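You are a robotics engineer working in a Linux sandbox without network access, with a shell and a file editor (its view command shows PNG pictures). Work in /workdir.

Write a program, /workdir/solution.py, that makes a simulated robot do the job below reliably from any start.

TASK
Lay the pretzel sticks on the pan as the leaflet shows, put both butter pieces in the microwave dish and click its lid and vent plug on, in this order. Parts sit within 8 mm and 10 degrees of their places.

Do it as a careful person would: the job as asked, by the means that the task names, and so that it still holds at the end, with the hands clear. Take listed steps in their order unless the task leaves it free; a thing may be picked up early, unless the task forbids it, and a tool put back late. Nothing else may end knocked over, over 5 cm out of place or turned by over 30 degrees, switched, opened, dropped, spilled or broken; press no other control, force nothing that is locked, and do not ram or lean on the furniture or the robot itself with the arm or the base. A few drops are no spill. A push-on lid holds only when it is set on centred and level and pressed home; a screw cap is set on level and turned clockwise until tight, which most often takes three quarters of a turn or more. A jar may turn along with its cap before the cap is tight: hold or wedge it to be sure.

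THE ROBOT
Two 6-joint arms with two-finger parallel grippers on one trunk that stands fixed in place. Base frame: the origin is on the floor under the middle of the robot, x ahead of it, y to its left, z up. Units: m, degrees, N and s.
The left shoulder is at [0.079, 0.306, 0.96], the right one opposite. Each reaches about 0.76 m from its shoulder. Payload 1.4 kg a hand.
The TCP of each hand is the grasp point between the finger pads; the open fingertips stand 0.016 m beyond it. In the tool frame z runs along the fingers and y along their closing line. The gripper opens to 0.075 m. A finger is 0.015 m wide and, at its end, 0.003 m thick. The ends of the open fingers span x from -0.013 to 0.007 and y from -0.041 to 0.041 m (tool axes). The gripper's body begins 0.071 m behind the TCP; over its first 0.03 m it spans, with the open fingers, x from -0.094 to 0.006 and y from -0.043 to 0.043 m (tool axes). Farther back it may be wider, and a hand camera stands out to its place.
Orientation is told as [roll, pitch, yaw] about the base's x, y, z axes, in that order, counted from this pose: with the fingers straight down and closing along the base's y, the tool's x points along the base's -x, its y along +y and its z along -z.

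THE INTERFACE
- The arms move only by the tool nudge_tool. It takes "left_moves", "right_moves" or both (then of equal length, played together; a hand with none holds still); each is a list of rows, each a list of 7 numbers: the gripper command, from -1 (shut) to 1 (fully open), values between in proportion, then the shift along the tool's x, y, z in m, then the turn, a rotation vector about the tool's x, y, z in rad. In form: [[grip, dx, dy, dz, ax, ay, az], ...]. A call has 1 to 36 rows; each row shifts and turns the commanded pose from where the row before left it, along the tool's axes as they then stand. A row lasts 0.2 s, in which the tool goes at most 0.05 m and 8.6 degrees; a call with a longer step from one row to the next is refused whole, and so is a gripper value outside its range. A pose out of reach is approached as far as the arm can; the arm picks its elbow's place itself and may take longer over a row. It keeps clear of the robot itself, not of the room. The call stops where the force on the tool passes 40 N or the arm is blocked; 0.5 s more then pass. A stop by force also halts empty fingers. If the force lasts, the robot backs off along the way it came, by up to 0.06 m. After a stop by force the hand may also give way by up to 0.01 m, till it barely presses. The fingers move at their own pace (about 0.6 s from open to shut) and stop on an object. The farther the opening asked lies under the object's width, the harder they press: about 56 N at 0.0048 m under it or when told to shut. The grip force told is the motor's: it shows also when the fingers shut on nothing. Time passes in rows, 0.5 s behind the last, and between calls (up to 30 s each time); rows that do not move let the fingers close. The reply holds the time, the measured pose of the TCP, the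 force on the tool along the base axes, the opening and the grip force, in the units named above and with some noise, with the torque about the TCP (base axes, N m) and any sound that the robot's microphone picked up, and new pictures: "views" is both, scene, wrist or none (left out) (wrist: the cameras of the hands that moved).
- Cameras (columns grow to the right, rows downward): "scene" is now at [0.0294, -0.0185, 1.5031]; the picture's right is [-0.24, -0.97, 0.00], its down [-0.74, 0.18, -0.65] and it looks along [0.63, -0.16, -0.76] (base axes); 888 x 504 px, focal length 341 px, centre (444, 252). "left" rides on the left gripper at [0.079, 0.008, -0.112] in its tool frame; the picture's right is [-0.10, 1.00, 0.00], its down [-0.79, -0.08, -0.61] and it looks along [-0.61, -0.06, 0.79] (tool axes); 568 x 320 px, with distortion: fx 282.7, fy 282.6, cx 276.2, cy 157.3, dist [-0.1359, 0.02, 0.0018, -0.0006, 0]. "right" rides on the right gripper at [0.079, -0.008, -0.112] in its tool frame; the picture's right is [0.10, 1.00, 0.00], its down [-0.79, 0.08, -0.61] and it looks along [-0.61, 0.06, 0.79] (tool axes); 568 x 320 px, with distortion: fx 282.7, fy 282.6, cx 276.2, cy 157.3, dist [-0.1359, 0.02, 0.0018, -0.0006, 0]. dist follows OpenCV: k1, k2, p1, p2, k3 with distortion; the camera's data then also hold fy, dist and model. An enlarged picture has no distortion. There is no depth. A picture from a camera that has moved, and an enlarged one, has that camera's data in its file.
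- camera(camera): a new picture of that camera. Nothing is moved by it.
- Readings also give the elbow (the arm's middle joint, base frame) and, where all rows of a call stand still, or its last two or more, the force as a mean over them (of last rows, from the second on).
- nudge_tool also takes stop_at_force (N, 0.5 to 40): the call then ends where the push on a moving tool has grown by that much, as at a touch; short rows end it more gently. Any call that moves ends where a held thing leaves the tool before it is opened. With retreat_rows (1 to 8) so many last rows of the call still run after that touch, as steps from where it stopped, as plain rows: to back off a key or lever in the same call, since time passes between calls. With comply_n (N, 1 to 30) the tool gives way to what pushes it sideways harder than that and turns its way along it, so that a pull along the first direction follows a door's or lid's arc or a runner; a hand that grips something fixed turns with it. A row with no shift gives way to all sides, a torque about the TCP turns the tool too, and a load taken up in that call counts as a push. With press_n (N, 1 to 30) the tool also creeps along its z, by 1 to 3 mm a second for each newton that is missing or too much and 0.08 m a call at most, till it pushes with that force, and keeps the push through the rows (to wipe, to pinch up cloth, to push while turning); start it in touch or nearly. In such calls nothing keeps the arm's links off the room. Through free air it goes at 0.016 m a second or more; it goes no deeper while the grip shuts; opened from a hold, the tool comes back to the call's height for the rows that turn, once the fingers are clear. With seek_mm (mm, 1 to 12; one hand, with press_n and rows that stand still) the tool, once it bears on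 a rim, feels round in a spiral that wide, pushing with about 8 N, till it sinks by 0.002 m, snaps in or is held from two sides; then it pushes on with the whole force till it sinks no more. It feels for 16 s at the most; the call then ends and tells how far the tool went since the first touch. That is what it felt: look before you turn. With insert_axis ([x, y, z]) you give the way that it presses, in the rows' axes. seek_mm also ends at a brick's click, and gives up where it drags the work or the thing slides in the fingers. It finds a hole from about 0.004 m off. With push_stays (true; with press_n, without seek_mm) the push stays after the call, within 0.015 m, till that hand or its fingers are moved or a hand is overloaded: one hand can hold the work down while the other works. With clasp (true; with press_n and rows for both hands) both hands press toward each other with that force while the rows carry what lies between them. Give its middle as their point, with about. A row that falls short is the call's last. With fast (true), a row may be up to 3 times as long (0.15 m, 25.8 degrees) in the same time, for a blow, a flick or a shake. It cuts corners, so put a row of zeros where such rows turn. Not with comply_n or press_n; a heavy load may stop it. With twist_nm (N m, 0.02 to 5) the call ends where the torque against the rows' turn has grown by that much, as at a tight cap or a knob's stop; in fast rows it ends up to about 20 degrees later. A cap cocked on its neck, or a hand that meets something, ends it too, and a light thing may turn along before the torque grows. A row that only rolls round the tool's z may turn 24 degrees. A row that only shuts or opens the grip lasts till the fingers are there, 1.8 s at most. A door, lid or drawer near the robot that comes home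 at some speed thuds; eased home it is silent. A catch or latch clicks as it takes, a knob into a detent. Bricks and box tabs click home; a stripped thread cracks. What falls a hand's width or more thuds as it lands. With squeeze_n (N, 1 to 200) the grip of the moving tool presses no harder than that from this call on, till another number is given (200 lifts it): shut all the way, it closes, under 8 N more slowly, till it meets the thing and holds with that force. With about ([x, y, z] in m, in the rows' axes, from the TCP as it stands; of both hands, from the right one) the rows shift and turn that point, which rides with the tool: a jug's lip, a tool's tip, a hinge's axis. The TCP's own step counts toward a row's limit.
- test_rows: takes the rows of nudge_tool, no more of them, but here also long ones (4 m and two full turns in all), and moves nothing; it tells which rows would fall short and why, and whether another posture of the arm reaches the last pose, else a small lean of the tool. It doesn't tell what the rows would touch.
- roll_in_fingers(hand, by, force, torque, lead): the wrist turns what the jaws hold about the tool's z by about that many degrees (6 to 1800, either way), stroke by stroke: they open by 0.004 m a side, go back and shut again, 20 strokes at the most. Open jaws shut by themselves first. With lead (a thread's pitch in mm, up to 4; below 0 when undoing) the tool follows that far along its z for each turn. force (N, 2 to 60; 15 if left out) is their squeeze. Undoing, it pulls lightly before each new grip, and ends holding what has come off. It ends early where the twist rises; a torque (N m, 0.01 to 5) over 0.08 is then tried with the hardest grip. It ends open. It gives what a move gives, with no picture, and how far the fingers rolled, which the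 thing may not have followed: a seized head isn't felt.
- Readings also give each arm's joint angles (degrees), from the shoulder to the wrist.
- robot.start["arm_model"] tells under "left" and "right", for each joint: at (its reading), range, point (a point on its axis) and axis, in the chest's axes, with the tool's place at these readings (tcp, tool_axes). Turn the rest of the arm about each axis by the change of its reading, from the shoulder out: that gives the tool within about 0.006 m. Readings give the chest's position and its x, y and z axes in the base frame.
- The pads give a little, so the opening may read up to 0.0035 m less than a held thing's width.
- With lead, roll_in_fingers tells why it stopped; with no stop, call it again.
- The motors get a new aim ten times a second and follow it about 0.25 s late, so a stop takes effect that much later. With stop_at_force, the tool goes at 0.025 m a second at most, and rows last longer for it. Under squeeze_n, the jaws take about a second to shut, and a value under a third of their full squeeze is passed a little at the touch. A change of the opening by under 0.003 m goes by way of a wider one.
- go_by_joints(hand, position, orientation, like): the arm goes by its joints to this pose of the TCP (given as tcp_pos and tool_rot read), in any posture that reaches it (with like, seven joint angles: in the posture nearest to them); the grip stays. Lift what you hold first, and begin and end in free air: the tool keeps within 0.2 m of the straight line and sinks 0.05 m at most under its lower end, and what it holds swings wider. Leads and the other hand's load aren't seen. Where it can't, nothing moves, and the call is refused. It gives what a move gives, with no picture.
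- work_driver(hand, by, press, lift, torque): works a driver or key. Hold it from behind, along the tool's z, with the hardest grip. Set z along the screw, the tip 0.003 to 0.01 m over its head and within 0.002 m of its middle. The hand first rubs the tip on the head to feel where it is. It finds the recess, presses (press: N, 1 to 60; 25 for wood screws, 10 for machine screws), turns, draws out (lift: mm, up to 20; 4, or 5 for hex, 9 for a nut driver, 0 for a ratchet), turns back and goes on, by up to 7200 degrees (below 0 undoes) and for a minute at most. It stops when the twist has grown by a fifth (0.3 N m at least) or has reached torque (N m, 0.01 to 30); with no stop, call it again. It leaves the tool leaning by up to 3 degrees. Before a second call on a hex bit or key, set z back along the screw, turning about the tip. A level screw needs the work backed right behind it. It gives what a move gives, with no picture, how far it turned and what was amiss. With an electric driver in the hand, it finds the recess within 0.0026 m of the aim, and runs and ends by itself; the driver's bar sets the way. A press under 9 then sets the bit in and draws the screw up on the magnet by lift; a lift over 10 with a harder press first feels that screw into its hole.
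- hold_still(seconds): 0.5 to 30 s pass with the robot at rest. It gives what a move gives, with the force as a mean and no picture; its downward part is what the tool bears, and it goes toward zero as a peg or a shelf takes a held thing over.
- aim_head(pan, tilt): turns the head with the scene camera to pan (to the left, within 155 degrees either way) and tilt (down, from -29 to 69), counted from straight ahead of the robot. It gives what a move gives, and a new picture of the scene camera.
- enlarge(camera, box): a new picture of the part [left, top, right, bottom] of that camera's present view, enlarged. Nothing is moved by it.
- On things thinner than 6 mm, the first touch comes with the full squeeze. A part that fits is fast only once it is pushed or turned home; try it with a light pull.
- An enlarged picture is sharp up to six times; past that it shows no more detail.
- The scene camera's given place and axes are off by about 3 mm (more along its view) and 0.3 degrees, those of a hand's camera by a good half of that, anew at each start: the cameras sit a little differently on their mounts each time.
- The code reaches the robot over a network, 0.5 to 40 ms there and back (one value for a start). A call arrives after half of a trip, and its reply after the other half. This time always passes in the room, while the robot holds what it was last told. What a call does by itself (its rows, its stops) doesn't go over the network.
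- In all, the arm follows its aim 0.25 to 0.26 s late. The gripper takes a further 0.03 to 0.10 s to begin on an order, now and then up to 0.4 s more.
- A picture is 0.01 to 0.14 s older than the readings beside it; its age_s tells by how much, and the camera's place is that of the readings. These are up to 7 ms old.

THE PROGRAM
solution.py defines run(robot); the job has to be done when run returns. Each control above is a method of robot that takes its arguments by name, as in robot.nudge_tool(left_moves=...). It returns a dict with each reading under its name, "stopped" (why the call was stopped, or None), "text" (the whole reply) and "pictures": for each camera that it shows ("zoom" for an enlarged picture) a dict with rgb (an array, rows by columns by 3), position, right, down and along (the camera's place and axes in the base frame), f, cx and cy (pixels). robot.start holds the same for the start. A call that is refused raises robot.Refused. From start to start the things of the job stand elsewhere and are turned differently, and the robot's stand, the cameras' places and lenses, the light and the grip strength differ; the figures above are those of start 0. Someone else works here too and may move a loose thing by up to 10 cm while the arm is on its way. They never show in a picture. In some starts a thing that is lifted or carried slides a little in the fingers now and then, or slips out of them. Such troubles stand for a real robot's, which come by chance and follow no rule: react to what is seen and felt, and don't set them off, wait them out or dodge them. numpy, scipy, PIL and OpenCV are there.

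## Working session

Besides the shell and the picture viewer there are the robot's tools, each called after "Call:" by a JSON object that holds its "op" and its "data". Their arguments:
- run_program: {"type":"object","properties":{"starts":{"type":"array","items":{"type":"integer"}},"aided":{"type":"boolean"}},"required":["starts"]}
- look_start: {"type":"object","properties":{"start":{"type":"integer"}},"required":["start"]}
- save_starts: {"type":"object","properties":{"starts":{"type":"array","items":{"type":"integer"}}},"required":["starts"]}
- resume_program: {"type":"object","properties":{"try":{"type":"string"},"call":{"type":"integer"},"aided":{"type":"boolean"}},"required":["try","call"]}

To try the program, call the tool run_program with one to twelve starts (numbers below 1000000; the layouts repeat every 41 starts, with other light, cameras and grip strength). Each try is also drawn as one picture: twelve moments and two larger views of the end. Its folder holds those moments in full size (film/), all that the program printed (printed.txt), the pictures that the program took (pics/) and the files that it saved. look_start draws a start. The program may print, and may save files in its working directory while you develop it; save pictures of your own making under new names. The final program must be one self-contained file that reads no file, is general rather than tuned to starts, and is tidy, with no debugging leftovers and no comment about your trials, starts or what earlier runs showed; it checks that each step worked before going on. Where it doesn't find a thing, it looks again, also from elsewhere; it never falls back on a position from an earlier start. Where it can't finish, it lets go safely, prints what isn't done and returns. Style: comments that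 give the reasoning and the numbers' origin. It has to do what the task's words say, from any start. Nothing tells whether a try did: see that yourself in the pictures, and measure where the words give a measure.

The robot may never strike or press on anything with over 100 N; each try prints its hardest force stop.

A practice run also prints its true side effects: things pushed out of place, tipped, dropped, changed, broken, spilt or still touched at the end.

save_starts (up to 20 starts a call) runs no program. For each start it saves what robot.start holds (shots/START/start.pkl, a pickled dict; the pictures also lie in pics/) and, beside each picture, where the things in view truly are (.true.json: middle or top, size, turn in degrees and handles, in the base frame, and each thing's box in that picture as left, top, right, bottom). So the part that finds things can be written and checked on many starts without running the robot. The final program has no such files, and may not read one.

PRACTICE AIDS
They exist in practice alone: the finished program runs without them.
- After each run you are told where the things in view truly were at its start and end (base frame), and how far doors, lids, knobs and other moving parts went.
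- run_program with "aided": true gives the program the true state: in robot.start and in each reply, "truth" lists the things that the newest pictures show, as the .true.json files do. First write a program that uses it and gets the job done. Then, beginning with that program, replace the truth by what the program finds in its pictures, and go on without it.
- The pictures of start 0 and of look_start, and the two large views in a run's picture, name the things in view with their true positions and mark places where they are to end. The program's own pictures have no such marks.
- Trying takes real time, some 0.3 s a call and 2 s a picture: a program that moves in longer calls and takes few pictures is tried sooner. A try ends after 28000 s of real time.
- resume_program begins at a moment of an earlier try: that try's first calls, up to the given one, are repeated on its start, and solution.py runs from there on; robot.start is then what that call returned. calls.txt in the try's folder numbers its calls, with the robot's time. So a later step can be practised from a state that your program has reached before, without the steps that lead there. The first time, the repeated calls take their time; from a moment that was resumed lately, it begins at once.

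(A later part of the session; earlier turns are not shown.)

View /tmp/m.png

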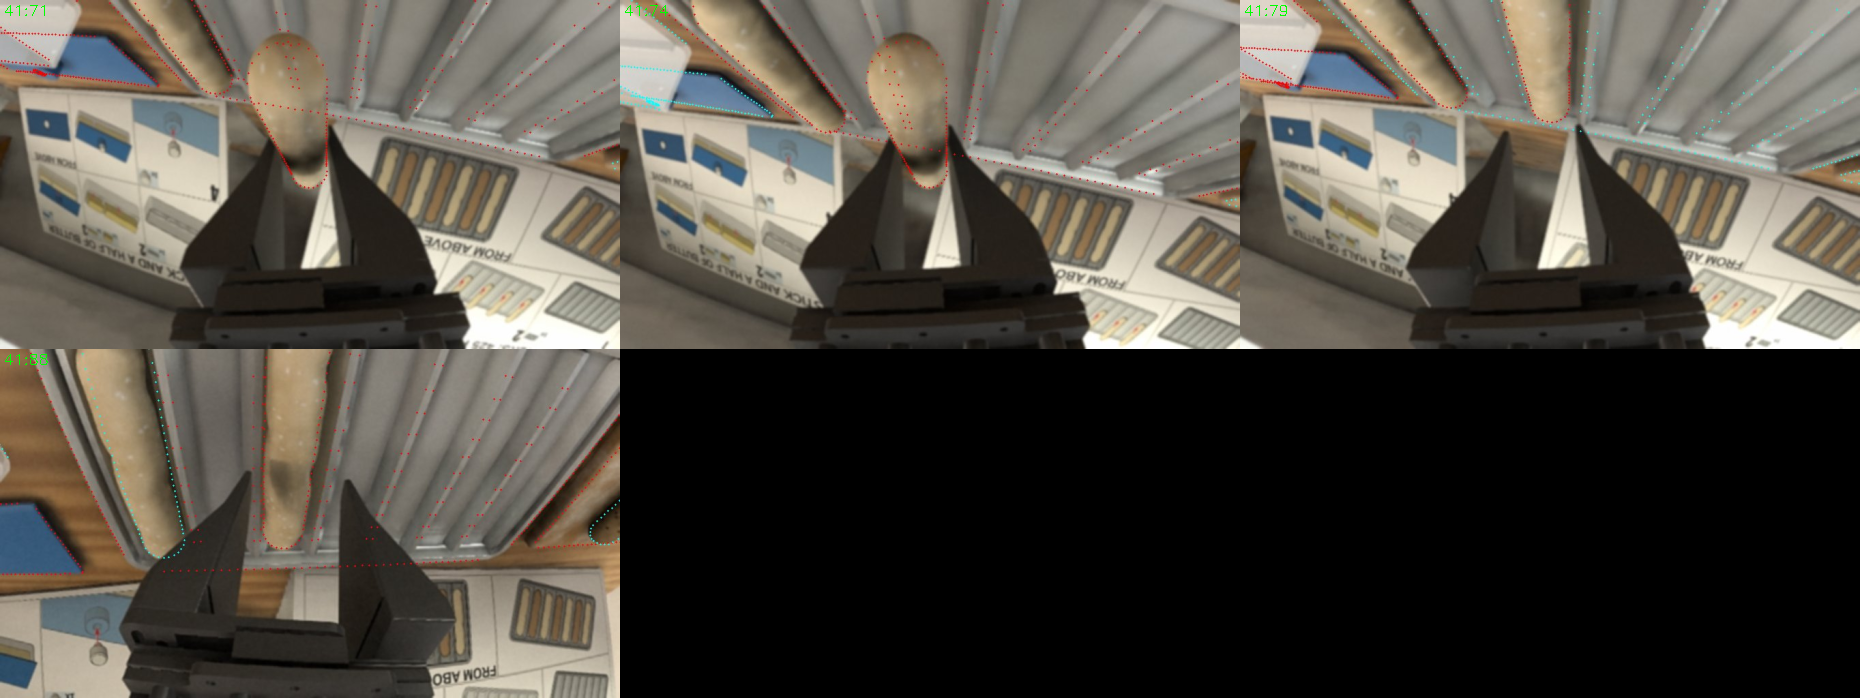

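```bash
cd /workdir; ls; wc src/*; cat build.sh; cat src/70_job.py
```

```text
__pycache__
build.sh
dev
pics
runs
shots
solution.py
src
start0
   139    600   4470 src/10_geometry.py
   423   3020  21650 src/20_shapes.py
   346   2347  18790 src/30_estimate.py
   300   2144  16666 src/40_arm.py
   267   1882  15237 src/50_survey.py
   351   2787  21126 src/60_plan.py
   429   2376  21743 src/70_job.py
  2255  15156 119682 total
#!/bin/bash
# build.sh [dev files...] : concatenates src/*.py (and dev hooks) into solution.py
out=${OUT:-solution.py}
: > $out
first=1
for f in src/*.py "$@"; do
  [ $first = 1 ] || printf '\n\n' >> $out
  first=0
  cat $f >> $out
done
python3 -m py_compile $out && wc -l $out
# ---------------------------------------------------------------------------------------------
# The job
# ---------------------------------------------------------------------------------------------

IN_PLACE = (0.0065, 7 * DEG)        # the task's 8 mm and 10 degrees, less the error of measuring
PATIENCE = 12                       # rounds without a step gained, after which the job is given up

# One of `parts` has to go to `spot`, a pose on `anchor`.
Step = collections.namedtuple("Step", "kind parts anchor spot")


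def sits(part, anchor, spot):
    return not part.holder and np.all(np.less(part.off(anchor.place @ spot), IN_PLACE))


def clicks_on(part, anchor):
    return anchor is not None and isinstance(part, (Lid, Plug))


class Job:
    def __init__(self, robot):
        self.robot, self.world = robot, World()
        self.head = Head(robot, self.world)
        self.arms = [Arm(robot, self.world, name) for name in ("left", "right")]
        self.uncalibrated = list(self.arms)
        self.rounds = collections.Counter()     # how many were spent on each step
        self.attempt = None                     # the tool's pose for the grip, shove or landing under way
        self.refusals = 0                       # how often the held part didn't go home since it was gripped

    # Looking and travelling

    def travel(self, arm, goal):
        """Up, across and down, each to its end, since at speed the arm would cut the corners."""
        up, across, down = Planner(self.world, arm.held).way(arm, goal)
        arm.follow(arm.route(up, 0.018) + arm.route(across, 0.03 if arm.held else 0.045) + arm.route(down, 0.018))

    def park(self, arm):
        if norm(twist_to(arm.park, arm.pose)[:3]) > 0.04:
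            self.travel(arm, arm.park)

    def study(self, view, needed, doubtful):
        """Learn from all that a hand's view shows.  Gives those of the needed things that it doesn't show."""
        world, last = self.world, doubtful or view.camera.held
        # Of the plug it isn't known which way up it is until it has been looked at from near.
        near = [thing for thing in world.things if norm(thing.centre - view.eye) < 0.5 and thing is not last
                and not thing.carrier and (thing in needed or not isinstance(thing, Plug))]
        # A poor fit may mislead, so it is only taken of a thing that can't be done without.
        shown = [thing for thing in sorted(near, key=lambda thing: thing.roughness[1])
                 if world.observe(view, thing, thing.least_quality if thing in needed else 0.3 + 0.65 * thing.least_quality)]
        if last:
            if doubtful or last.lightly_held:
                world.reconsider(view, last, self.head)
            shown += [last] * world.observe(view, last)
        return [thing for thing in needed if thing not in shown]

    def look(self, arm, *needed, doubtful=None):
        """Take a picture with the hand's camera and learn from it; it must show the needed things."""
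        for _ in range(2):
            view = arm.look()
            missing = self.study(view, needed, doubtful)
            if not missing:
                return view
            arm.read(self.robot.hold_still(seconds=1))      # the hand may still have been swinging
        self.world.lose(missing[0])
        raise Setback(f"the {missing[0].name} is not where it was expected")

    def search(self, kind):
        """Look for a thing that the head doesn't find with the hands' cameras, all along the table."""
        for arm, stations in zip(self.arms, ((0.15, 0.4), (0.9, 0.65))):
            self.wind_up()
            for station in stations:
                pose = tool_pose((*(self.world.corner + (0.05, -station)), TABLE + 0.16), -10 * DEG)
                while arm.spare_reach(pose) < 0.005 and norm(pose[:2, 3] - arm.seat[:2, 3]) > 0.3:
                    pose[:2, 3] -= 0.02 * unit(pose[:2, 3] - arm.seat[:2, 3])
                self.travel(arm, pose)
                if spot_missing(self.world, self.look(arm), kind):
                    return
        self.world.lost = [thing for thing in self.world.lost if not isinstance(thing, kind)]   # doubted finds count again
        raise Setback(f"no {kind.name} is to be seen")

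    def calibrate(self, arm):
        """Learn the arm's errors by looking at the pan from postures that differ in every joint."""
        world, pan = self.world, self.world.one(Pan)
        planner, towards = Planner(world), pan.centre - arm.seat[:3, 3]
        azimuth = math.atan2(towards[1], towards[0])
        fingers = Fingers(np.eye(4))
        fingers.holder = arm
        world.enter(fingers, spread(0.2, 0.1))
        for number, (pitch, yaw, roll, height) in enumerate(((12, 0, 0, 0.13), (15, 40, 12, 0.11), (28, 5, -15, 0.08),
                                                             (12, -40, -8, 0.15), (-10, -10, 12, 0.11))):
            pose = tool_pose((0, 0, TABLE + height), pitch * DEG, azimuth / 2 + yaw * DEG, roll * DEG)
            pose[:2, 3] = (pan.centre + 0.07 * pose[:3, 0])[:2]
            for _ in range(15):     # draw back towards the shoulder until it is easy to reach
                if arm.spare_reach(pose) > 0.01 and planner.clearance(arm, pose) > 0.025:
                    break
                pose[:2, 3] -= 0.02 * unit(towards[:2])
            else:
                continue
            self.travel(arm, pose)
            if number == 0:
                view = arm.look()
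                pixels = view.project(apply(pan.pose, sole(0.14, 0.08, 0.01)))[None]
                chroma = tones(view.sample(view.rgb, pixels)[view.sample(view.free, pixels) > 0.5])[:, 1:]
                arm.cast = np.quantile(chroma, 0.35, axis=0)
            world.observe(self.look(arm), fingers)
        world.forget(fingers)
        self.uncalibrated.remove(arm)
        self.park(arm)

    # Taking and leaving

    def close_in(self, arm, part, goal):
        """From the viewpoint down to the goal, which is a function of the estimates."""
        hover = Planner(self.world).hover(arm, goal())
        arm.move(backed(goal(), hover), 0.02)
        self.look(arm, part)
        arm.settle(backed(goal(), hover - 0.003), 0.0015, 3)
        # Should a fingertip land on dough, the soft arm builds up 0.5 N for each mm still to go; so stop and feel.
        for stage in [backed(goal(), 0.009)] * isinstance(part, Stick) + [goal()]:
            arm.move(stage, 0.008)
            if arm.caught(stage):
                break
        else:
            arm.settle(goal(), 0.0015, 2)
        if arm.miss(goal()) > 0.004 or arm.caught(goal()):
            raise Setback(f"the fingers didn't get down beside the {part.name}")

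    def back_out(self, arm):
        arm.move(backed(arm.pose, Planner(self.world).hover(arm, arm.pose)))

    def take(self, plan):
        """Pick the part up, unless it is in its place already or only has to be pressed home there."""
        world, arm, part = self.world, plan.arm, plan.part
        planned = Planner(world, part).berth(arm, part.place, plan.grasp, True)
        self.attempt, arm.opening = planned.at(part.place), FULL_GAP
        self.travel(arm, Planner(world).viewpoint(arm, self.attempt))
        self.look(arm, part, doubtful=part)
        seated = plan.anchor and sits(part, plan.anchor, plan.spot)
        if seated and not clicks_on(part, plan.anchor):
            return
        berth = Planner(world, part, steady=True).berth(arm, part.place, plan.grasp, True)
        if not berth or berth.cost > planned.cost + 5:
            self.attempt = None
            raise Setback(f"from near, the grip planned for the {part.name} looks poor")
        arm.opening = berth.opening
        self.close_in(arm, part, lambda: berth.at(part.place))
        arm.grip(part.pinch, 2, squeeze_n=part.squeeze)     # a light grip takes up to 2 s to come to rest
        self.refusals = 0
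        if not arm.holds(part):
            arm.grip(berth.opening)
            self.back_out(arm)
            world.lose(part)
            raise Setback(f"the fingers missed the {part.name}")
        # The pads square and centre the part; along them it stays where it was.
        ideal = inv(plan.grasp)
        off = twist_to(inv(arm.pose) @ part.place @ berth.turn, ideal)
        part.pose, part.holder, arm.held = twisted(ideal, off * (1, 0, 1, 0, 1, 0)), arm, part
        world.enter(part, spread((1, 0.5, 0.7), 1))
        if seated:
            self.press_home(arm, raised(arm.pose, (plan.anchor.place @ plan.spot)[2, 3] - part.centre[2]))
        if seated and world.snapped:
            self.release(arm, part.place)
        else:
            self.back_out(arm)
            self.look(arm, doubtful=part)   # if it has swung in the fingers, the way must allow for that

    def shove(self, plan):
        arm, part = plan.arm, plan.part
        self.attempt, arm.opening = part.place @ plan.grasp, FULL_GAP
        over = frame((part.centre - self.attempt[:3, 3]) * (0.7, 0.7, 0)) @ self.attempt
        before = part.place
        self.travel(arm, Planner(self.world).viewpoint(arm, over if arm.spare_reach(over) > 0.003 else self.attempt))
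        self.look(arm, part, doubtful=part)
        if part.off(before)[0] > 0.006:
            self.attempt = None
            raise Setback(f"from near, the {part.name} lies otherwise than planned for")
        arm.opening = plan.opening
        self.close_in(arm, part, lambda: part.place @ plan.grasp)
        # In short legs, so as to stop before the push grows if the part jams.
        start, legs = part.place @ plan.grasp, math.ceil(norm(plan.shift) / 0.012)
        for leg in range(1, legs + 1):
            goal = frame(plan.shift * leg / legs) @ start
            arm.move(goal, 0.006)
            if arm.miss(goal) > 0.007:
                break
        part.pose = frame((arm.pose - start)[:3, 3] * (1, 1, 0) - 0.005 * unit(plan.shift)) @ part.pose
        self.world.enter(part, spread((5, 5, 1), (2, 2, 6)))
        self.world.mishaps.append(start)        # if it has to be shoved again, then in another way
        back = frame(-0.005 * unit(plan.shift)) @ arm.pose
        arm.follow(arm.route([arm.pose, back, backed(back, 0.045)], 0.012))
        self.look(arm, part)

    def let_go(self, arm):
        part = arm.held
        part.pose, part.holder, arm.held = part.place, None, None
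        self.world.enter(part, spread(3, 3))
        arm.grip(part.width + 0.005)

    def release(self, arm, place):
        """Let go of the held part, which settles as its place lies; draw back and look at it."""
        part = arm.held
        self.let_go(arm)
        lean = turn(np.cross(part.pose[:3, 2], place[:3, 2]))
        part.pose = frame((*part.centre[:2], place[2, 3]), lean @ part.pose[:3, :3])
        arm.move(backed(arm.pose, 0.04))
        self.look(arm, *[part] * (part is not self.world.clicked()))

    def set_down(self, arm, poses):
        """Lower the held part through these poses.  Tells whether it got to the end."""
        aim = raised(poses[-1], -arm.held.sink)
        arm.follow(arm.route([arm.pose, *poses, aim], 0.005), push=0)
        arm.settle(aim, 0.0012, 2, push=0)
        return arm.miss(poses[-1]) < 0.005 and not arm.caught(poses[-1])

    def press_home(self, arm, goal):
        """Set the held part on and bear down, harder and harder, until it snaps in.  Tells whether it got down."""
        shares = np.array([0, 0.2, 0.5, 0.85, 1.1, 1.4, 1.65, 1.9])
        for push in np.unique(np.minimum(shares * arm.held.catch, arm.strength())):
            # If it stays high, it sits on an edge, and more force would only shoot the dish away.
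            if self.world.snapped or arm.force[2] > 32 or (push > 0.6 * arm.held.catch and arm.caught(goal)):
                break
            arm.follow([goal] if push else arm.route([arm.pose, goal], 0.005), push=push)
        # The least tug would pop the plug out again, so its light push stays until the fingers are open.
        if not (self.world.snapped and isinstance(arm.held, Plug)):
            arm.follow([goal], push=0)
        return self.world.snapped or not arm.caught(goal)

    def leave(self, plan):
        """Carry the held part to its spot, set it down or click it on, and check that it is there."""
        world, arm, part = self.world, plan.arm, plan.part
        clicks, anchors = clicks_on(part, plan.anchor), [plan.anchor] * bool(plan.anchor)

        def place():
            return plan.anchor.place @ plan.spot if plan.anchor else plan.spot

        def descent(nudge=(0, 0), steady=True):
            """The tool's poses from the part's first touch on, and the part's pose in the hand at the end.

            A part that has swung is set on its lower end and laid down round that.
            """
            aim = place() @ flat(*np.multiply(nudge, math.copysign(MM, plan.spot[0, 3])), 0)
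            berth = Planner(world, part, steady).landing(aim)
            if not berth:
                raise Setback(f"there is no room for the fingers at the {part.name}'s place")
            goal, level = berth.at(aim), inv(berth.grasp)
            angle = twist_to(level, part.pose)[4]
            end = min(((s * part.face[0], 0, -part.foot) for s in (-1, 1)), key=lambda end: apply(goal @ part.pose, end)[2])
            return [goal @ frame(apply(level, end) - apply(part.swung(share * angle), end))
                    for share in np.linspace(1, 0, 1 + round(abs(angle) / (4 * DEG)))[::-1]], level

        def over(height):
            return raised(poses[-1], poses[0][2, 3] - poses[-1][2, 3] + height)

        poses, _ = descent(steady=False)
        self.attempt = poses[-1]
        self.travel(arm, Planner(world, part).viewpoint(arm, over(0), part.hang - over(0)[2, 3] + poses[-1][2, 3]))
        self.look(arm, *anchors)
        poses, _ = descent((-2 * isinstance(part, Butter), 0))  # the butter passes the rim with room to spare
        above = over(min(0.06, arm.pose[2, 3] - poses[0][2, 3]))
        if Planner(world, part).clearance(arm, above) > 0.004:
            arm.settle(above, 0.004, 2)
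        arm.move(over(0.016))
        clicks = clicks and arm.strength() > part.catch         # else it is only set on, for a better grip
        for nudge in part.nudges:
            self.look(arm, *anchors)
            poses, level = descent(nudge)
            arm.settle(over(0.013), 0.001, 4)
            if self.press_home(arm, poses[-1]) if clicks else self.set_down(arm, poses):
                break
            arm.move(over(0.018))
        else:
            self.refusals += 1
            raise Setback(f"the {part.name} doesn't go home")
        part.pose = level
        self.release(arm, place())
        if clicks and not world.snapped:
            raise Setback(f"the {part.name} is on but hasn't clicked")

    def check_grips(self):
        """Find out what the fingers hold: a part may have slipped out, or have clicked home and must be left."""
        reply = self.robot.hold_still(seconds=0.5)
        for arm in self.arms:
            arm.read(reply)
            if arm.held and not arm.holds(arm.held):
                self.world.lose(arm.held)
                arm.held = None
            if arm.held and arm.held is self.world.clicked():
                self.release(arm, arm.held.place)
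            if not arm.held and arm.opening <= Stick.pinch:
                arm.grip(arm.gap + 0.01)
        if self.world.clicked():
            self.world.fasten(self.world.clicked())

    def rise(self, arm):
        """After a setback the hand may be anywhere among the things.  The safe way out is straight up."""
        planner, pose = Planner(self.world, arm.held), arm.pose
        least = min(planner.clearance(arm, pose), 0.008) - 0.003
        while pose[2, 3] < TABLE + 0.09 and planner.clearance(arm, backed(pose, 0.01)) > least:
            pose = backed(pose, 0.01)
        if pose is not arm.pose:
            arm.move(pose)

    def clear_view(self):
        """Get the arms out of the head's view.  A held part stays low over a free spot, in case it slips."""
        for arm in self.arms:
            self.rise(arm)
            if not arm.held:
                self.park(arm)
                continue
            planner = Planner(self.world, arm.held)
            plan = planner.aside(self.arms, arm.held.centre)
            if plan:
                self.travel(arm, planner.viewpoint(arm, planner.landing(plan.spot).at(plan.spot), max(arm.held.hang, 0.06)))

    # The steps

    def next_step(self):
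        """The first step that is not done, or None."""
        world = self.world
        for kind, base in ((SaltedStick, Pan), (RyeStick, Pan), (WholeButter, Dish), (HalfButter, Dish),
                           (Lid, Dish), (Plug, ClosedDish)):
            if kind not in world.kinds:
                continue
            if not world.all(base):
                return Step(base, [], None, None)
            anchor, parts = world.one(base), world.all(kind)
            # From the right, so that sticks from the board aren't carried over those already laid.
            spots = sorted(kind.spots, key=lambda spot: (anchor.pose @ spot)[1, 3])
            placed = [part for part in parts if not clicks_on(part, anchor) and any(sits(part, anchor, spot) for spot in spots)]
            for spot in spots:
                if not any(sits(part, anchor, spot) for part in placed):
                    return Step(kind, [part for part in parts if part not in placed], anchor, spot)
        return None

    def plan(self, step):
        """The next transfer or shove towards that step, or None."""
        world, place = self.world, step.anchor.place @ step.spot
        room = moved_balls(place, part_balls(step.kind))
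        blockers = [part for part in world.all(Part) if not part.holder
                    and min((box.distance(room[:, :3]) - room[:, 3]).min() for box in part.boxes()) < -0.003]
        for arm in self.arms:
            if arm.held:
                planner = Planner(world, arm.held)
                berth = arm.held in step.parts and not blockers and planner.landing(place)
                if berth and berth.cost < RISKY and self.refusals < 2:
                    return Plan(0, arm.held, arm, berth.grasp, step.anchor, step.spot)
                return planner.aside(self.arms, place[:3, 3])
        if len(blockers) > 1 or (blockers and blockers[0] not in step.parts):
            planner = Planner(world, max(blockers, key=lambda part: part.centre[2]))
            return planner.aside(self.arms, place[:3, 3]) or planner.shove(self.arms)
        planners = [Planner(world, part) for part in blockers or step.parts]
        plan = cheapest(planner.direct(self.arms, planner.part.place, step.anchor, step.spot) for planner in planners)
        for planner in planners:
            if not plan or plan.cost > RISKY:
                plan = cheapest([plan, planner.relay(self.arms, step.anchor, step.spot)])
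        if plan and plan.cost < RISKY:
            return plan
        return cheapest(planner.shove(self.arms) for planner in planners if not plan or planner.part is plan.part) or plan

    def advance(self):
        """Do one thing towards the first step that is not done.  Tells whether to go on."""
        if self.uncalibrated:
            survey(self.world, self.head)
        while self.uncalibrated and self.world.all(Pan):
            self.calibrate(self.uncalibrated[0])
        self.check_grips()
        self.clear_view()
        survey(self.world, self.head)
        step = self.next_step()
        if not step:
            return False
        self.rounds[step.kind, str(step.spot)] += 1
        if self.rounds[step.kind, str(step.spot)] > PATIENCE:
            return False
        if not step.parts:
            self.search(step.kind)
        if not step.parts or self.world.clicked():
            return True
        plan = self.plan(step)
        if not plan:
            raise Setback(f"no way is found to put a {step.kind.name} in its place")
        if isinstance(plan, Shove):
            self.shove(plan)
        elif not plan.part.holder:
            self.take(plan)
        if plan.part.holder:
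            self.leave(plan)
        # Behind the dish's walls, butter is hard to measure; what the hand has just seen from above stands.
        if isinstance(plan.part, Butter) and plan.part in step.parts and sits(plan.part, step.anchor, step.spot):
            plan.part.carrier = step.anchor
        return True

    def wind_up(self):
        """Put down what the hands still hold, and take them away."""
        self.check_grips()
        for arm in self.arms:
            self.rise(arm)
            plan = arm.held and Planner(self.world, arm.held).aside(self.arms, arm.held.centre)
            if plan:
                self.leave(plan)
            elif arm.held:
                self.let_go(arm)
            self.park(arm)

    def do(self):
        for arm in self.arms:
            arm.move(arm.park, 0.045)
        self.head.aim(0, 58)
        for _ in range(5 * PATIENCE):
            try:
                self.attempt = None
                if not self.advance():
                    break
            except (Setback, self.robot.Refused) as setback:
                print("Setback:", setback)
                if self.attempt is not None:
                    self.world.mishaps.append(self.attempt)
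        for _ in range(3):
            try:
                self.wind_up()
                break
            except (Setback, self.robot.Refused) as setback:
                print("Setback:", setback)
        step = self.next_step()
        print(f"Not done: the {step.kind.name}, and all that comes after it." if step else "All done.")


def run(robot):
    Job(robot).do()
```

```bash
cd /workdir; cat src/60_plan.py
```

```text
# ---------------------------------------------------------------------------------------------
# Planning: which arm, which grip, which way
# ---------------------------------------------------------------------------------------------

class Berth(collections.namedtuple("Berth", "cost turn grasp lift opening")):
    """How the hand meets a part's place: turned by one of the part's symmetries and a lean, at
    `grasp` in the part's frame, raised by `lift`, with the fingers opened to `opening`."""

    def at(self, place):
        return raised(place @ self.turn @ self.grasp, self.lift)


# A part's way to `spot`, a pose on the thing `anchor` (None: in the base frame).
Plan = collections.namedtuple("Plan", "cost part arm grasp anchor spot")
# A push with both fingertips, which start at `grasp` in the part's frame and go by `shift`.
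Shove = collections.namedtuple("Shove", "cost part arm grasp opening shift")
HOVER = 0.026   # the deepest grip, 18 mm on the butter, and a margin
RISKY = 18      # above this cost, as for a far reach with a grip off the middle, other ways are weighed


# The robot's platform and the posts under its arms, as far as test_rows keeps a hand from them.
BODY = [Box.between((-0.2, -0.5, 0), (0.174, 0.5, 0.86))] + [
    Box.between((0, y - 0.065, 0), (0.135, y + 0.065, 1.03)) for y in (-0.3, 0.3)]


def finger_outline(levels):
    """(z, x of the slanted edge, thickness) of a finger at these z."""
    return np.c_[levels, *(np.interp(levels, FINGER[::-1, 0], FINGER[::-1, k]) for k in (1, 2))]


@functools.lru_cache(maxsize=None)
def hand_balls(gap_mm, side):
    """Balls (x, y, z, radius) that cover the gripper and its camera, in the tool frame."""
    half = gap_mm * MM / 2
    levels = np.array([16, 13, 10, 6, 2, -3, -8, -13, -18, -24, -30, -38, -46, -54]) * MM
    balls = [(x, s * (half + y), z, 0) for z, slant, thickness in finger_outline(levels) for s in (-1, 1)
             for y in ((thickness, 0) if z > 0 else (thickness,)) for x in np.linspace(slant, FINGER_BACK + MM, 4)]
    body = Box.between((-0.088, -0.045, -0.068), (0.003, 0.045, -0.13))
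    balls += [(*point, 0.01) for point in body.grid(0.031)]
    return np.array(balls + [(x, 0.008 * side, -0.115, 0.017) for x in (0.03, 0.055, 0.079)])


def part_balls(part):
    """Balls that cover a part, in its own frame."""
    return np.array([(*point, solid.radius) for solid in part.solids for point in solid.grid(0.012)])


def moved_balls(pose, balls):
    return np.c_[apply(pose, balls[:, :3]), balls[:, 3]]


def pad_reach(pitch, depth):
    """For a pitched hand: how far the TCP is over the lowest corner, and how far ahead of it the
    points of a pad are that lie within `depth` of that corner's height."""
    pad = [(x, 0, z) for z, slant, _ in finger_outline(np.arange(16, -20, -1) * MM) for x in np.arange(FINGER_BACK, slant, -MM)]
    ahead, _, heights = apply(tool_pose((0, 0, 0), pitch), pad).T
    return -heights.min(), ahead[heights < heights.min() + depth]


def pitch_cost(pitch):
    return ((pitch - 15 * DEG) / (20 * DEG)) ** 2       # at 15 degrees the hand's weight takes up the wrist's play


@functools.lru_cache(maxsize=None)
def grasps(kind):
    """The ways to grip a kind of part, best first: (cost, tool pose in its frame)."""
    (low, high), options = kind.grip_zone, []
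    for pitch, offset, aspect in itertools.product(kind.pitches, kind.offsets, kind.aspects):
        rise, ahead = pad_reach(pitch, high - low)
        grasp = frame(rotation=turn(aspect)) @ tool_pose((offset - ahead.mean(), 0, low + rise), pitch)
        # Gripped off its middle, a part may swing.  Held askew, the lid hides the dish's ends from the camera.
        swing = np.interp(abs(offset), (0, 0.005, 0.015, 0.03, 0.045), (0, 3, 4, 7, 12))
        options.append((pitch_cost(pitch) + swing + 5 * abs(math.cos(aspect[2])) * (kind is Lid), grasp))
    return sorted(options, key=lambda option: option[0])


def backed(pose, distance):
    """The pose from which the fingers come down along their own plane."""
    way = unit(UP - pose[2, 1] * pose[:3, 1])
    return frame(pose[:3, 3] + distance * way, pose[:3, :3])


def cheapest(options):
    return min((option for option in options if option), key=lambda option: option[0], default=None)


class Planner:
    """Plans for one part among all other things as they now lie.  Costs are rough measures of risk.

    With `steady`, the hand is already down among the things and must not swing round any more.
    """

    def __init__(self, world, part=None, steady=False):
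        self.world, self.part, self.steady, self.known = world, part, steady, {}
        boxes = world.fixed + [box for thing in world.things if thing is not part for box in thing.boxes()]
        self.poses, self.halves, self.radii = (np.float32([getattr(box, field) for box in boxes])
                                               for field in ("pose", "half", "radius"))

    def gaps(self, balls):
        """The least distance of each obstacle from these balls."""
        balls = np.float32(balls)
        beyond = np.abs((balls[:, :3] - self.poses[:, None, :3, 3]) @ self.poses[:, :3, :3]) - self.halves[:, None]
        x, y, z = np.moveaxis(beyond, -1, 0)
        distance = np.sqrt(np.maximum(x, 0) ** 2 + np.maximum(y, 0) ** 2 + np.maximum(z, 0) ** 2)
        return (distance + np.minimum(np.maximum(np.maximum(x, y), z), 0) - balls[:, 3]).min(1) - self.radii

    def hand_gaps(self, arm, pose, gap, load=None):
        """The same for an arm at this pose, and for what it holds; None if it can't get there."""
        joints = arm.solve(pose)
        if joints is None:
            return None
        balls, widest = (hand_balls(round(opening / MM), arm.side) for opening in (gap, FULL_GAP))
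        (_, _, elbow, upper, lower, _), axes, reading = arm.chain(joints, arm.seat)
        if reading[0, 3] < 0.35 and any(np.any(box.distance(apply(reading, widest[:, :3])) < widest[:, 3]) for box in BODY):
            return None
        if load:
            balls = np.vstack([balls, moved_balls(load.pose, part_balls(load))])
        # The fifth joint's motor stands out in front of the wrist; it is what would meet the shelf.
        wrist = np.c_[[lower + 0.07 * arm.side * axes[4], lower, upper, 0.7 * upper + 0.3 * elbow], (0.041, 0.05, 0.05, 0.06)]
        return self.gaps(np.vstack([moved_balls(pose, balls), moved_balls(pose @ inv(reading), wrist)]))

    def clearance(self, arm, pose):
        """The least distance of the arm and its load from anything; minus infinity if it can't get there."""
        gaps = self.hand_gaps(arm, pose, max(arm.gap, arm.opening), arm.held)
        return -math.inf if gaps is None else float(gaps.min())

    def hover(self, arm, goal):
        """How far over a grip the hand pauses: so that the fingertips clear every part's top, if the shelf allows."""
        gaps = self.hand_gaps(arm, backed(goal, HOVER), FULL_GAP)
        return HOVER if gaps is None or gaps[SHELF] > 0.008 else HOVER / 2

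    def strain(self, arm, pose):
        """The cost of working at this pose: near the end of the arm's reach, or where it went wrong before."""
        spare = arm.spare_reach(pose)
        spare = spare and min(spare, arm.spare_reach(raised(pose, 0.04)))
        if spare < 0.0008:
            return math.inf
        return 4 * math.exp(-spare / 0.008) + sum(4 * math.exp(-norm(twist_to(pose, mishap) / spread(15, 12)) ** 2)
                                                  for mishap in self.world.mishaps)

    def turns(self, arm, place, grasp):
        """The symmetries and leans in which the arm reaches the part at that place: (cost, turn)."""
        options, leans = [], self.part.leans
        lean_cost = {lean: 0.8 * (number - len(leans) // 2) ** 2 for number, lean in enumerate(leans)}
        for spin, lean in itertools.product(np.arange(0, 2 * math.pi - 0.01, self.part.period), leans):
            turned = frame(rotation=turn((0, 0, spin)) @ turn((lean, 0, 0)))
            pose = place @ turned @ grasp
            swing = norm(twist_to(pose, arm.pose)[3:]) if self.steady else 0
            # With one finger higher than the other, a lying plug is rolled over instead of gripped.
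            skew = (pose[2, 1] / (8 * DEG)) ** 2 * isinstance(self.part, Plug)
            if pose[2, 2] < -0.4 and swing < 25 * DEG:
                options.append((lean_cost[lean] + skew + swing / (5 * DEG) + self.strain(arm, pose), turned))
        return sorted(options, key=lambda option: option[0])

    def berth(self, arm, place, grasp, taking):
        """The best way to take the part from that place or to let go of it there, or None."""
        key = (arm, place.tobytes(), grasp.tobytes(), taking)
            # A wide opening forgives a wrong estimate; a lift makes the grip shallower or the fall deeper.
            rooms = ((0.018, 0), (0.012, 0.5), (0.007, 1.8)) if taking else ((0.005, 0),)
            lifts = np.arange(0, 0.78 * np.ptp(self.part.grip_zone) if taking else 0.011, 0.0015)
            self.known[key], limit = None, math.inf
            for (cost, turned), lift, (room, price) in itertools.product(self.turns(arm, place, grasp), lifts, rooms):
                cost += price + ((lift / 0.0022) ** 2 if taking else lift / 0.001)
                if cost >= limit:
                    continue
                berth = Berth(cost, turned, grasp, lift, self.part.width + room)
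                pose = berth.at(place)
                gaps = self.hand_gaps(arm, pose, berth.opening)
                if gaps is not None and gaps.min() > 0:
                    cost += (5 if taking else 1) * np.exp(-gaps / 0.002).sum()
                    above = self.hand_gaps(arm, backed(pose, self.hover(arm, pose)), berth.opening) if cost < limit else None
                    cost += math.inf if above is None else 10 * math.exp(-above.min() / 0.004)
                    if cost < limit:
                        self.known[key], limit = berth._replace(cost=cost), cost

    def landing(self, place):
        """The best berth for the held part.  The ground may pivot it between the pads, at the risk of a dent."""
        part, best = self.part, None
        for angle in sorted(part.swings, key=abs) if part.lightly_held else [0]:
            grasp = inv(part.swung(angle))
            cost = pitch_cost(tool_angles(grasp)[0]) + math.sqrt(abs(angle) / DEG)
            berth = (not best or cost < best.cost) and self.berth(part.holder, place, grasp, False)
            best = cheapest([best, berth and berth._replace(cost=berth.cost + cost)])
        return best

    def direct(self, arms, start, anchor, spot, limit=math.inf):
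        """The best plan that takes the part from `start` to the spot in one grip, or None."""
        goal, best = spot if anchor is None else anchor.place @ spot, None
        for (cost, grasp), arm in itertools.product(grasps(type(self.part)), arms):
            for place, taking in ((start, True), (goal, False)):
                berth = self.berth(arm, place, grasp, taking) if cost < limit else None
                cost += berth.cost if berth else math.inf
            if cost < limit:
                best, limit = Plan(cost, self.part, arm, grasp, anchor, spot), cost
        return best

    def ease(self, arms, place, taking, limit=math.inf):
        """The least cost of taking the part from that place or leaving it there, or `limit` if that is less."""
        for (cost, grasp), arm in itertools.product(grasps(type(self.part)), arms):
            berth = cost < limit and self.berth(arm, place, grasp, taking)
            limit = min(limit, cost + berth.cost) if berth else limit
        return limit

    def free_spots(self, near):
        """Poses on the table or the dough board with room round the part, those nearest `near` first."""
        kind, balls, spots = type(self.part), part_balls(self.part), []
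        boards = [box for board in self.world.all(DoughBoard) for box in board.boxes()]
        table = self.world.fixed[TOP]
        for x, y, yaw in itertools.product(np.arange(0.035, 0.3, 0.015), np.arange(-0.95, -0.05, 0.025), np.arange(4) * 45 * DEG):
            spot = flat(*(self.world.corner + (x, y)), TABLE, yaw)
            ends = apply(spot, [(-kind.face[0], 0, 0), (kind.face[0], 0, 0)])
            ground = ground_under(ends, boards)
            if np.ptp(ground) == 0 and np.all(table.distance(ends + (-0.01, 0.01, 0)) < MM):
                spot = raised(spot, ground[0] - TABLE + kind.foot)
                around = self.gaps(moved_balls(spot, balls))[self.poses[:, 2, 3] + self.halves[:, 2] + self.radii > ground[0] + MM]
                if around.min() > 0.012:
                    spots.append((near(spot[:3, 3]) - min(around.min(), 0.03), spot))
        spots = [spot for _, spot in sorted(spots, key=lambda entry: entry[0])]
        if kind is Plug and tilt_of(self.part.place) > 45 * DEG:    # on the table, the hand can't pitch enough to stand it up
            return [raised(spot, -0.004) @ frame(rotation=turn((0, tilt * DEG, 0))) for spot in spots for tilt in (-100, 100)]
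        return spots

    def relay(self, arms, anchor, spot):
        """The first leg of a way in two grips, by a free spot where the other arm or grip takes over."""
        givers = [arm for arm in arms if self.ease([arm], self.part.place, True) < math.inf]
        takers = [arm for arm in arms if self.ease([arm], anchor.place @ spot, False) < math.inf]
        if not givers or not takers:
            return None

        def stretch(point):
            return max(0.42, *(min(norm(point[:2] - arm.seat[:2, 3]) for arm in some) for some in (givers, takers))
                       ) + 0.05 * norm(point - self.part.centre)

        best, tried = None, []
        for stop in self.free_spots(stretch):
            if any(norm(twist_to(stop, other)) < 0.04 for other in tried):
                continue
            tried.append(stop)
            limit = best.cost if best else math.inf
            first = self.direct(givers, self.part.place, None, stop, limit)
            second = first and self.direct(takers, stop, anchor, spot, limit - first.cost)
            if second:
                best = first._replace(cost=first.cost + second.cost)
            if len(tried) >= (10 if best else 40):
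                break
        return best

    def aside(self, arms, away_from):
        """A plan that only puts the part on a free spot, near by but not near that point; or None."""
        part = self.part
        for stop in self.free_spots(lambda point: norm(point - part.centre) - 2 * min(norm(point - away_from), 0.25)):
            if not part.holder:
                plan = self.direct(arms, part.place, None, stop, RISKY)
            else:
                berth = self.landing(stop)
                plan = berth and berth.cost < RISKY and Plan(berth.cost, part, part.holder, berth.grasp, None, stop)
            if plan:
                return plan
        return None

    def pushes(self, arms, heading, distance):
        """The ways to push the part by that distance along its x (heading 0, 2) or y (1, 3)."""
        part, (ahead, across) = self.part, np.roll(self.part.face[:2], heading)
        level = flat(*part.centre, yaw_of(part.place) + heading * math.pi / 2)
        shift, opening = distance * level[:3, 0], 0.7 * across
        for arm, pitch, way in itertools.product(arms, np.arange(-20, 41, 10) * DEG, (1, -1)):
            for lift in np.arange(0.004, 2 * part.foot - 0.005, 0.003):
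                rise, reach = pad_reach(pitch, 2 * part.foot - lift)
                start = level @ tool_pose((-ahead - 0.005 - (way * reach).max(), 0, rise + lift - part.foot), pitch, math.pi * (way < 0))
                poses = [frame(share * shift) @ start for share in np.linspace(0, 1, 2 + int(distance / 0.02))]
                cost = pitch_cost(pitch) + (lift / 0.007) ** 2 + self.strain(arm, start) + self.strain(arm, poses[-1])
                if cost == math.inf:
                    break
                gaps = [self.hand_gaps(arm, pose, opening) for pose in poses]
                if all(gap is not None for gap in gaps) and np.min(gaps) > 0.0005:
                    cost += 5 * np.exp(-np.min(gaps, 0) / 0.002).sum()
                    yield Shove(cost, part, arm, inv(part.place) @ start, opening, shift * (1 + 0.005 / distance))

    def shove(self, arms):
        """A push that makes a hemmed-in part so much easier to take that it is worth while, or None."""
        part, table = self.part, self.world.fixed[TOP]
        supports = supports_among([thing for thing in self.world.things if thing is not part], self.world)
        balls = part_balls(part)
        touching = np.minimum(self.gaps(moved_balls(part.place, balls)), 0)
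        best, limit = None, self.ease(arms, part.place, True)
        for heading in range(4):
            for distance in np.arange(0.015, 0.13, 0.015):
                x, y, _ = apply(flat(*part.centre, yaw_of(part.place) + heading * math.pi / 2), (distance, 0, 0))
                result = frame((x, y, part.centre[2]), part.place[:3, :3])
                if table.distance((x - 0.03, y + 0.04, TABLE)) > MM or np.any(self.gaps(moved_balls(result, balls)) < touching - 0.003):
                    break
                if not isinstance(part, Plug):
                    result = resting(type(part), x, y, yaw_of(result), supports)
                cost = 3 + 20 * distance
                worth = min(limit - cost - 1, 0.7 * RISKY)
                ease = self.ease(arms, result, True, worth)
                push, cost = ease < worth and cheapest(self.pushes(arms, heading, distance)), cost + ease
                if push and cost + push.cost < limit:
                    limit = cost + push.cost
                    best = push._replace(cost=limit)
        return best

    def viewpoint(self, arm, goal, least=0.0):
        """A pose clear of everything, over the goal and drawn back so that the camera sees all of the part."""
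        back, least = unit(goal[:3, 0] * (1, 1, 0)), max(0.045, least)
        inward = unit((arm.seat[:3, 3] - goal[:3, 3]) * (1, 1, 0))
        distances = (0, 0.015) if isinstance(arm.held, (Stick, Butter, Plug)) else (0.04, 0.02, 0)
        shifts = [distance * back for distance in distances] + [0.04 * inward]
        low = self.hover(arm, goal)
        heights = least + np.array([0, 0.015, 0.03, low - 0.045])       # the last is for under the shelf
        poses, hover = [frame(height * UP + shift) @ goal for height in heights for shift in shifts], raised(goal, low)
        pose = max(poses, key=lambda pose: min(self.clearance(arm, pose), self.clearance(arm, between(pose, hover, 0.5)) + 0.006, 0.014))
        if self.clearance(arm, pose) < 0:
            raise Setback(f"the {arm.name} arm can't get over its goal")
        return pose

    def way(self, arm, goal):
        """A way to the goal, no higher than the obstacles ask: the corner poses up, across and down.

        Up and down, it may draw in towards the shoulder, for reach or to get out from under the shelf.
        Across, it goes straight, or bends to keep within a range of distances from the shoulder.
        """
        def within(pose, near, far):
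            offset = (pose[:3, 3] - arm.seat[:3, 3]) * (1, 1, 0)
            return frame(unit(offset) * np.clip(norm(offset), near, far) - offset) @ pose

        def climb(pose):
            rise, distance = max(0, TABLE + height - pose[2, 3]), norm(pose[:2, 3] - arm.seat[:2, 3])
            distance -= duck * (rise > 0)
            return [pose, within(pose, 0, distance), within(raised(pose, rise), 0, distance - slant * rise)]

        best, limit = None, math.inf
        # A part is carried so high that it would clear the sticks on the board even if it swung.
        floor = 0.04 + arm.held.foot + arm.held.hang if arm.held else 0
        for height, (near, far), (duck, slant) in itertools.product(np.unique(np.maximum((0, 0.075, 0.1, 0.14, 0.2), floor)),
                                                                    ((0, 1), (0.28, 1), (0.28, 0.52), (0.28, 0.42)),
                                                                    ((0, 0), (0, 0.7), (0.035, 0.7), (0.06, 0.7), (0.1, 0.7))):
            up, down = climb(arm.pose), climb(goal)[::-1]
            across = [up[-1], *(within(between(up[-1], down[0], share), near, far) for share in (0.2, 0.5, 0.8)), down[0]]
            corners = up + across + down
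            cost = 3 * slant + 30 * duck + 10 * sum(norm(b[:3, 3] - a[:3, 3]) for a, b in zip(corners, corners[1:]))
            # The faster it goes, the more it strays, by up to 20 mm across with an empty hand.
            for leg, stray in ((up, 0.006), (across, 0.008 if arm.held else 0.013), (down, 0.006)):
                for pose in arm.route(leg, 0.02):
                    if cost < limit:
                        cost += 5 * math.exp(-max(self.clearance(arm, pose), -0.015) / stray)
            if cost < limit:
                best, limit = (up, across, down), cost
        return best
```

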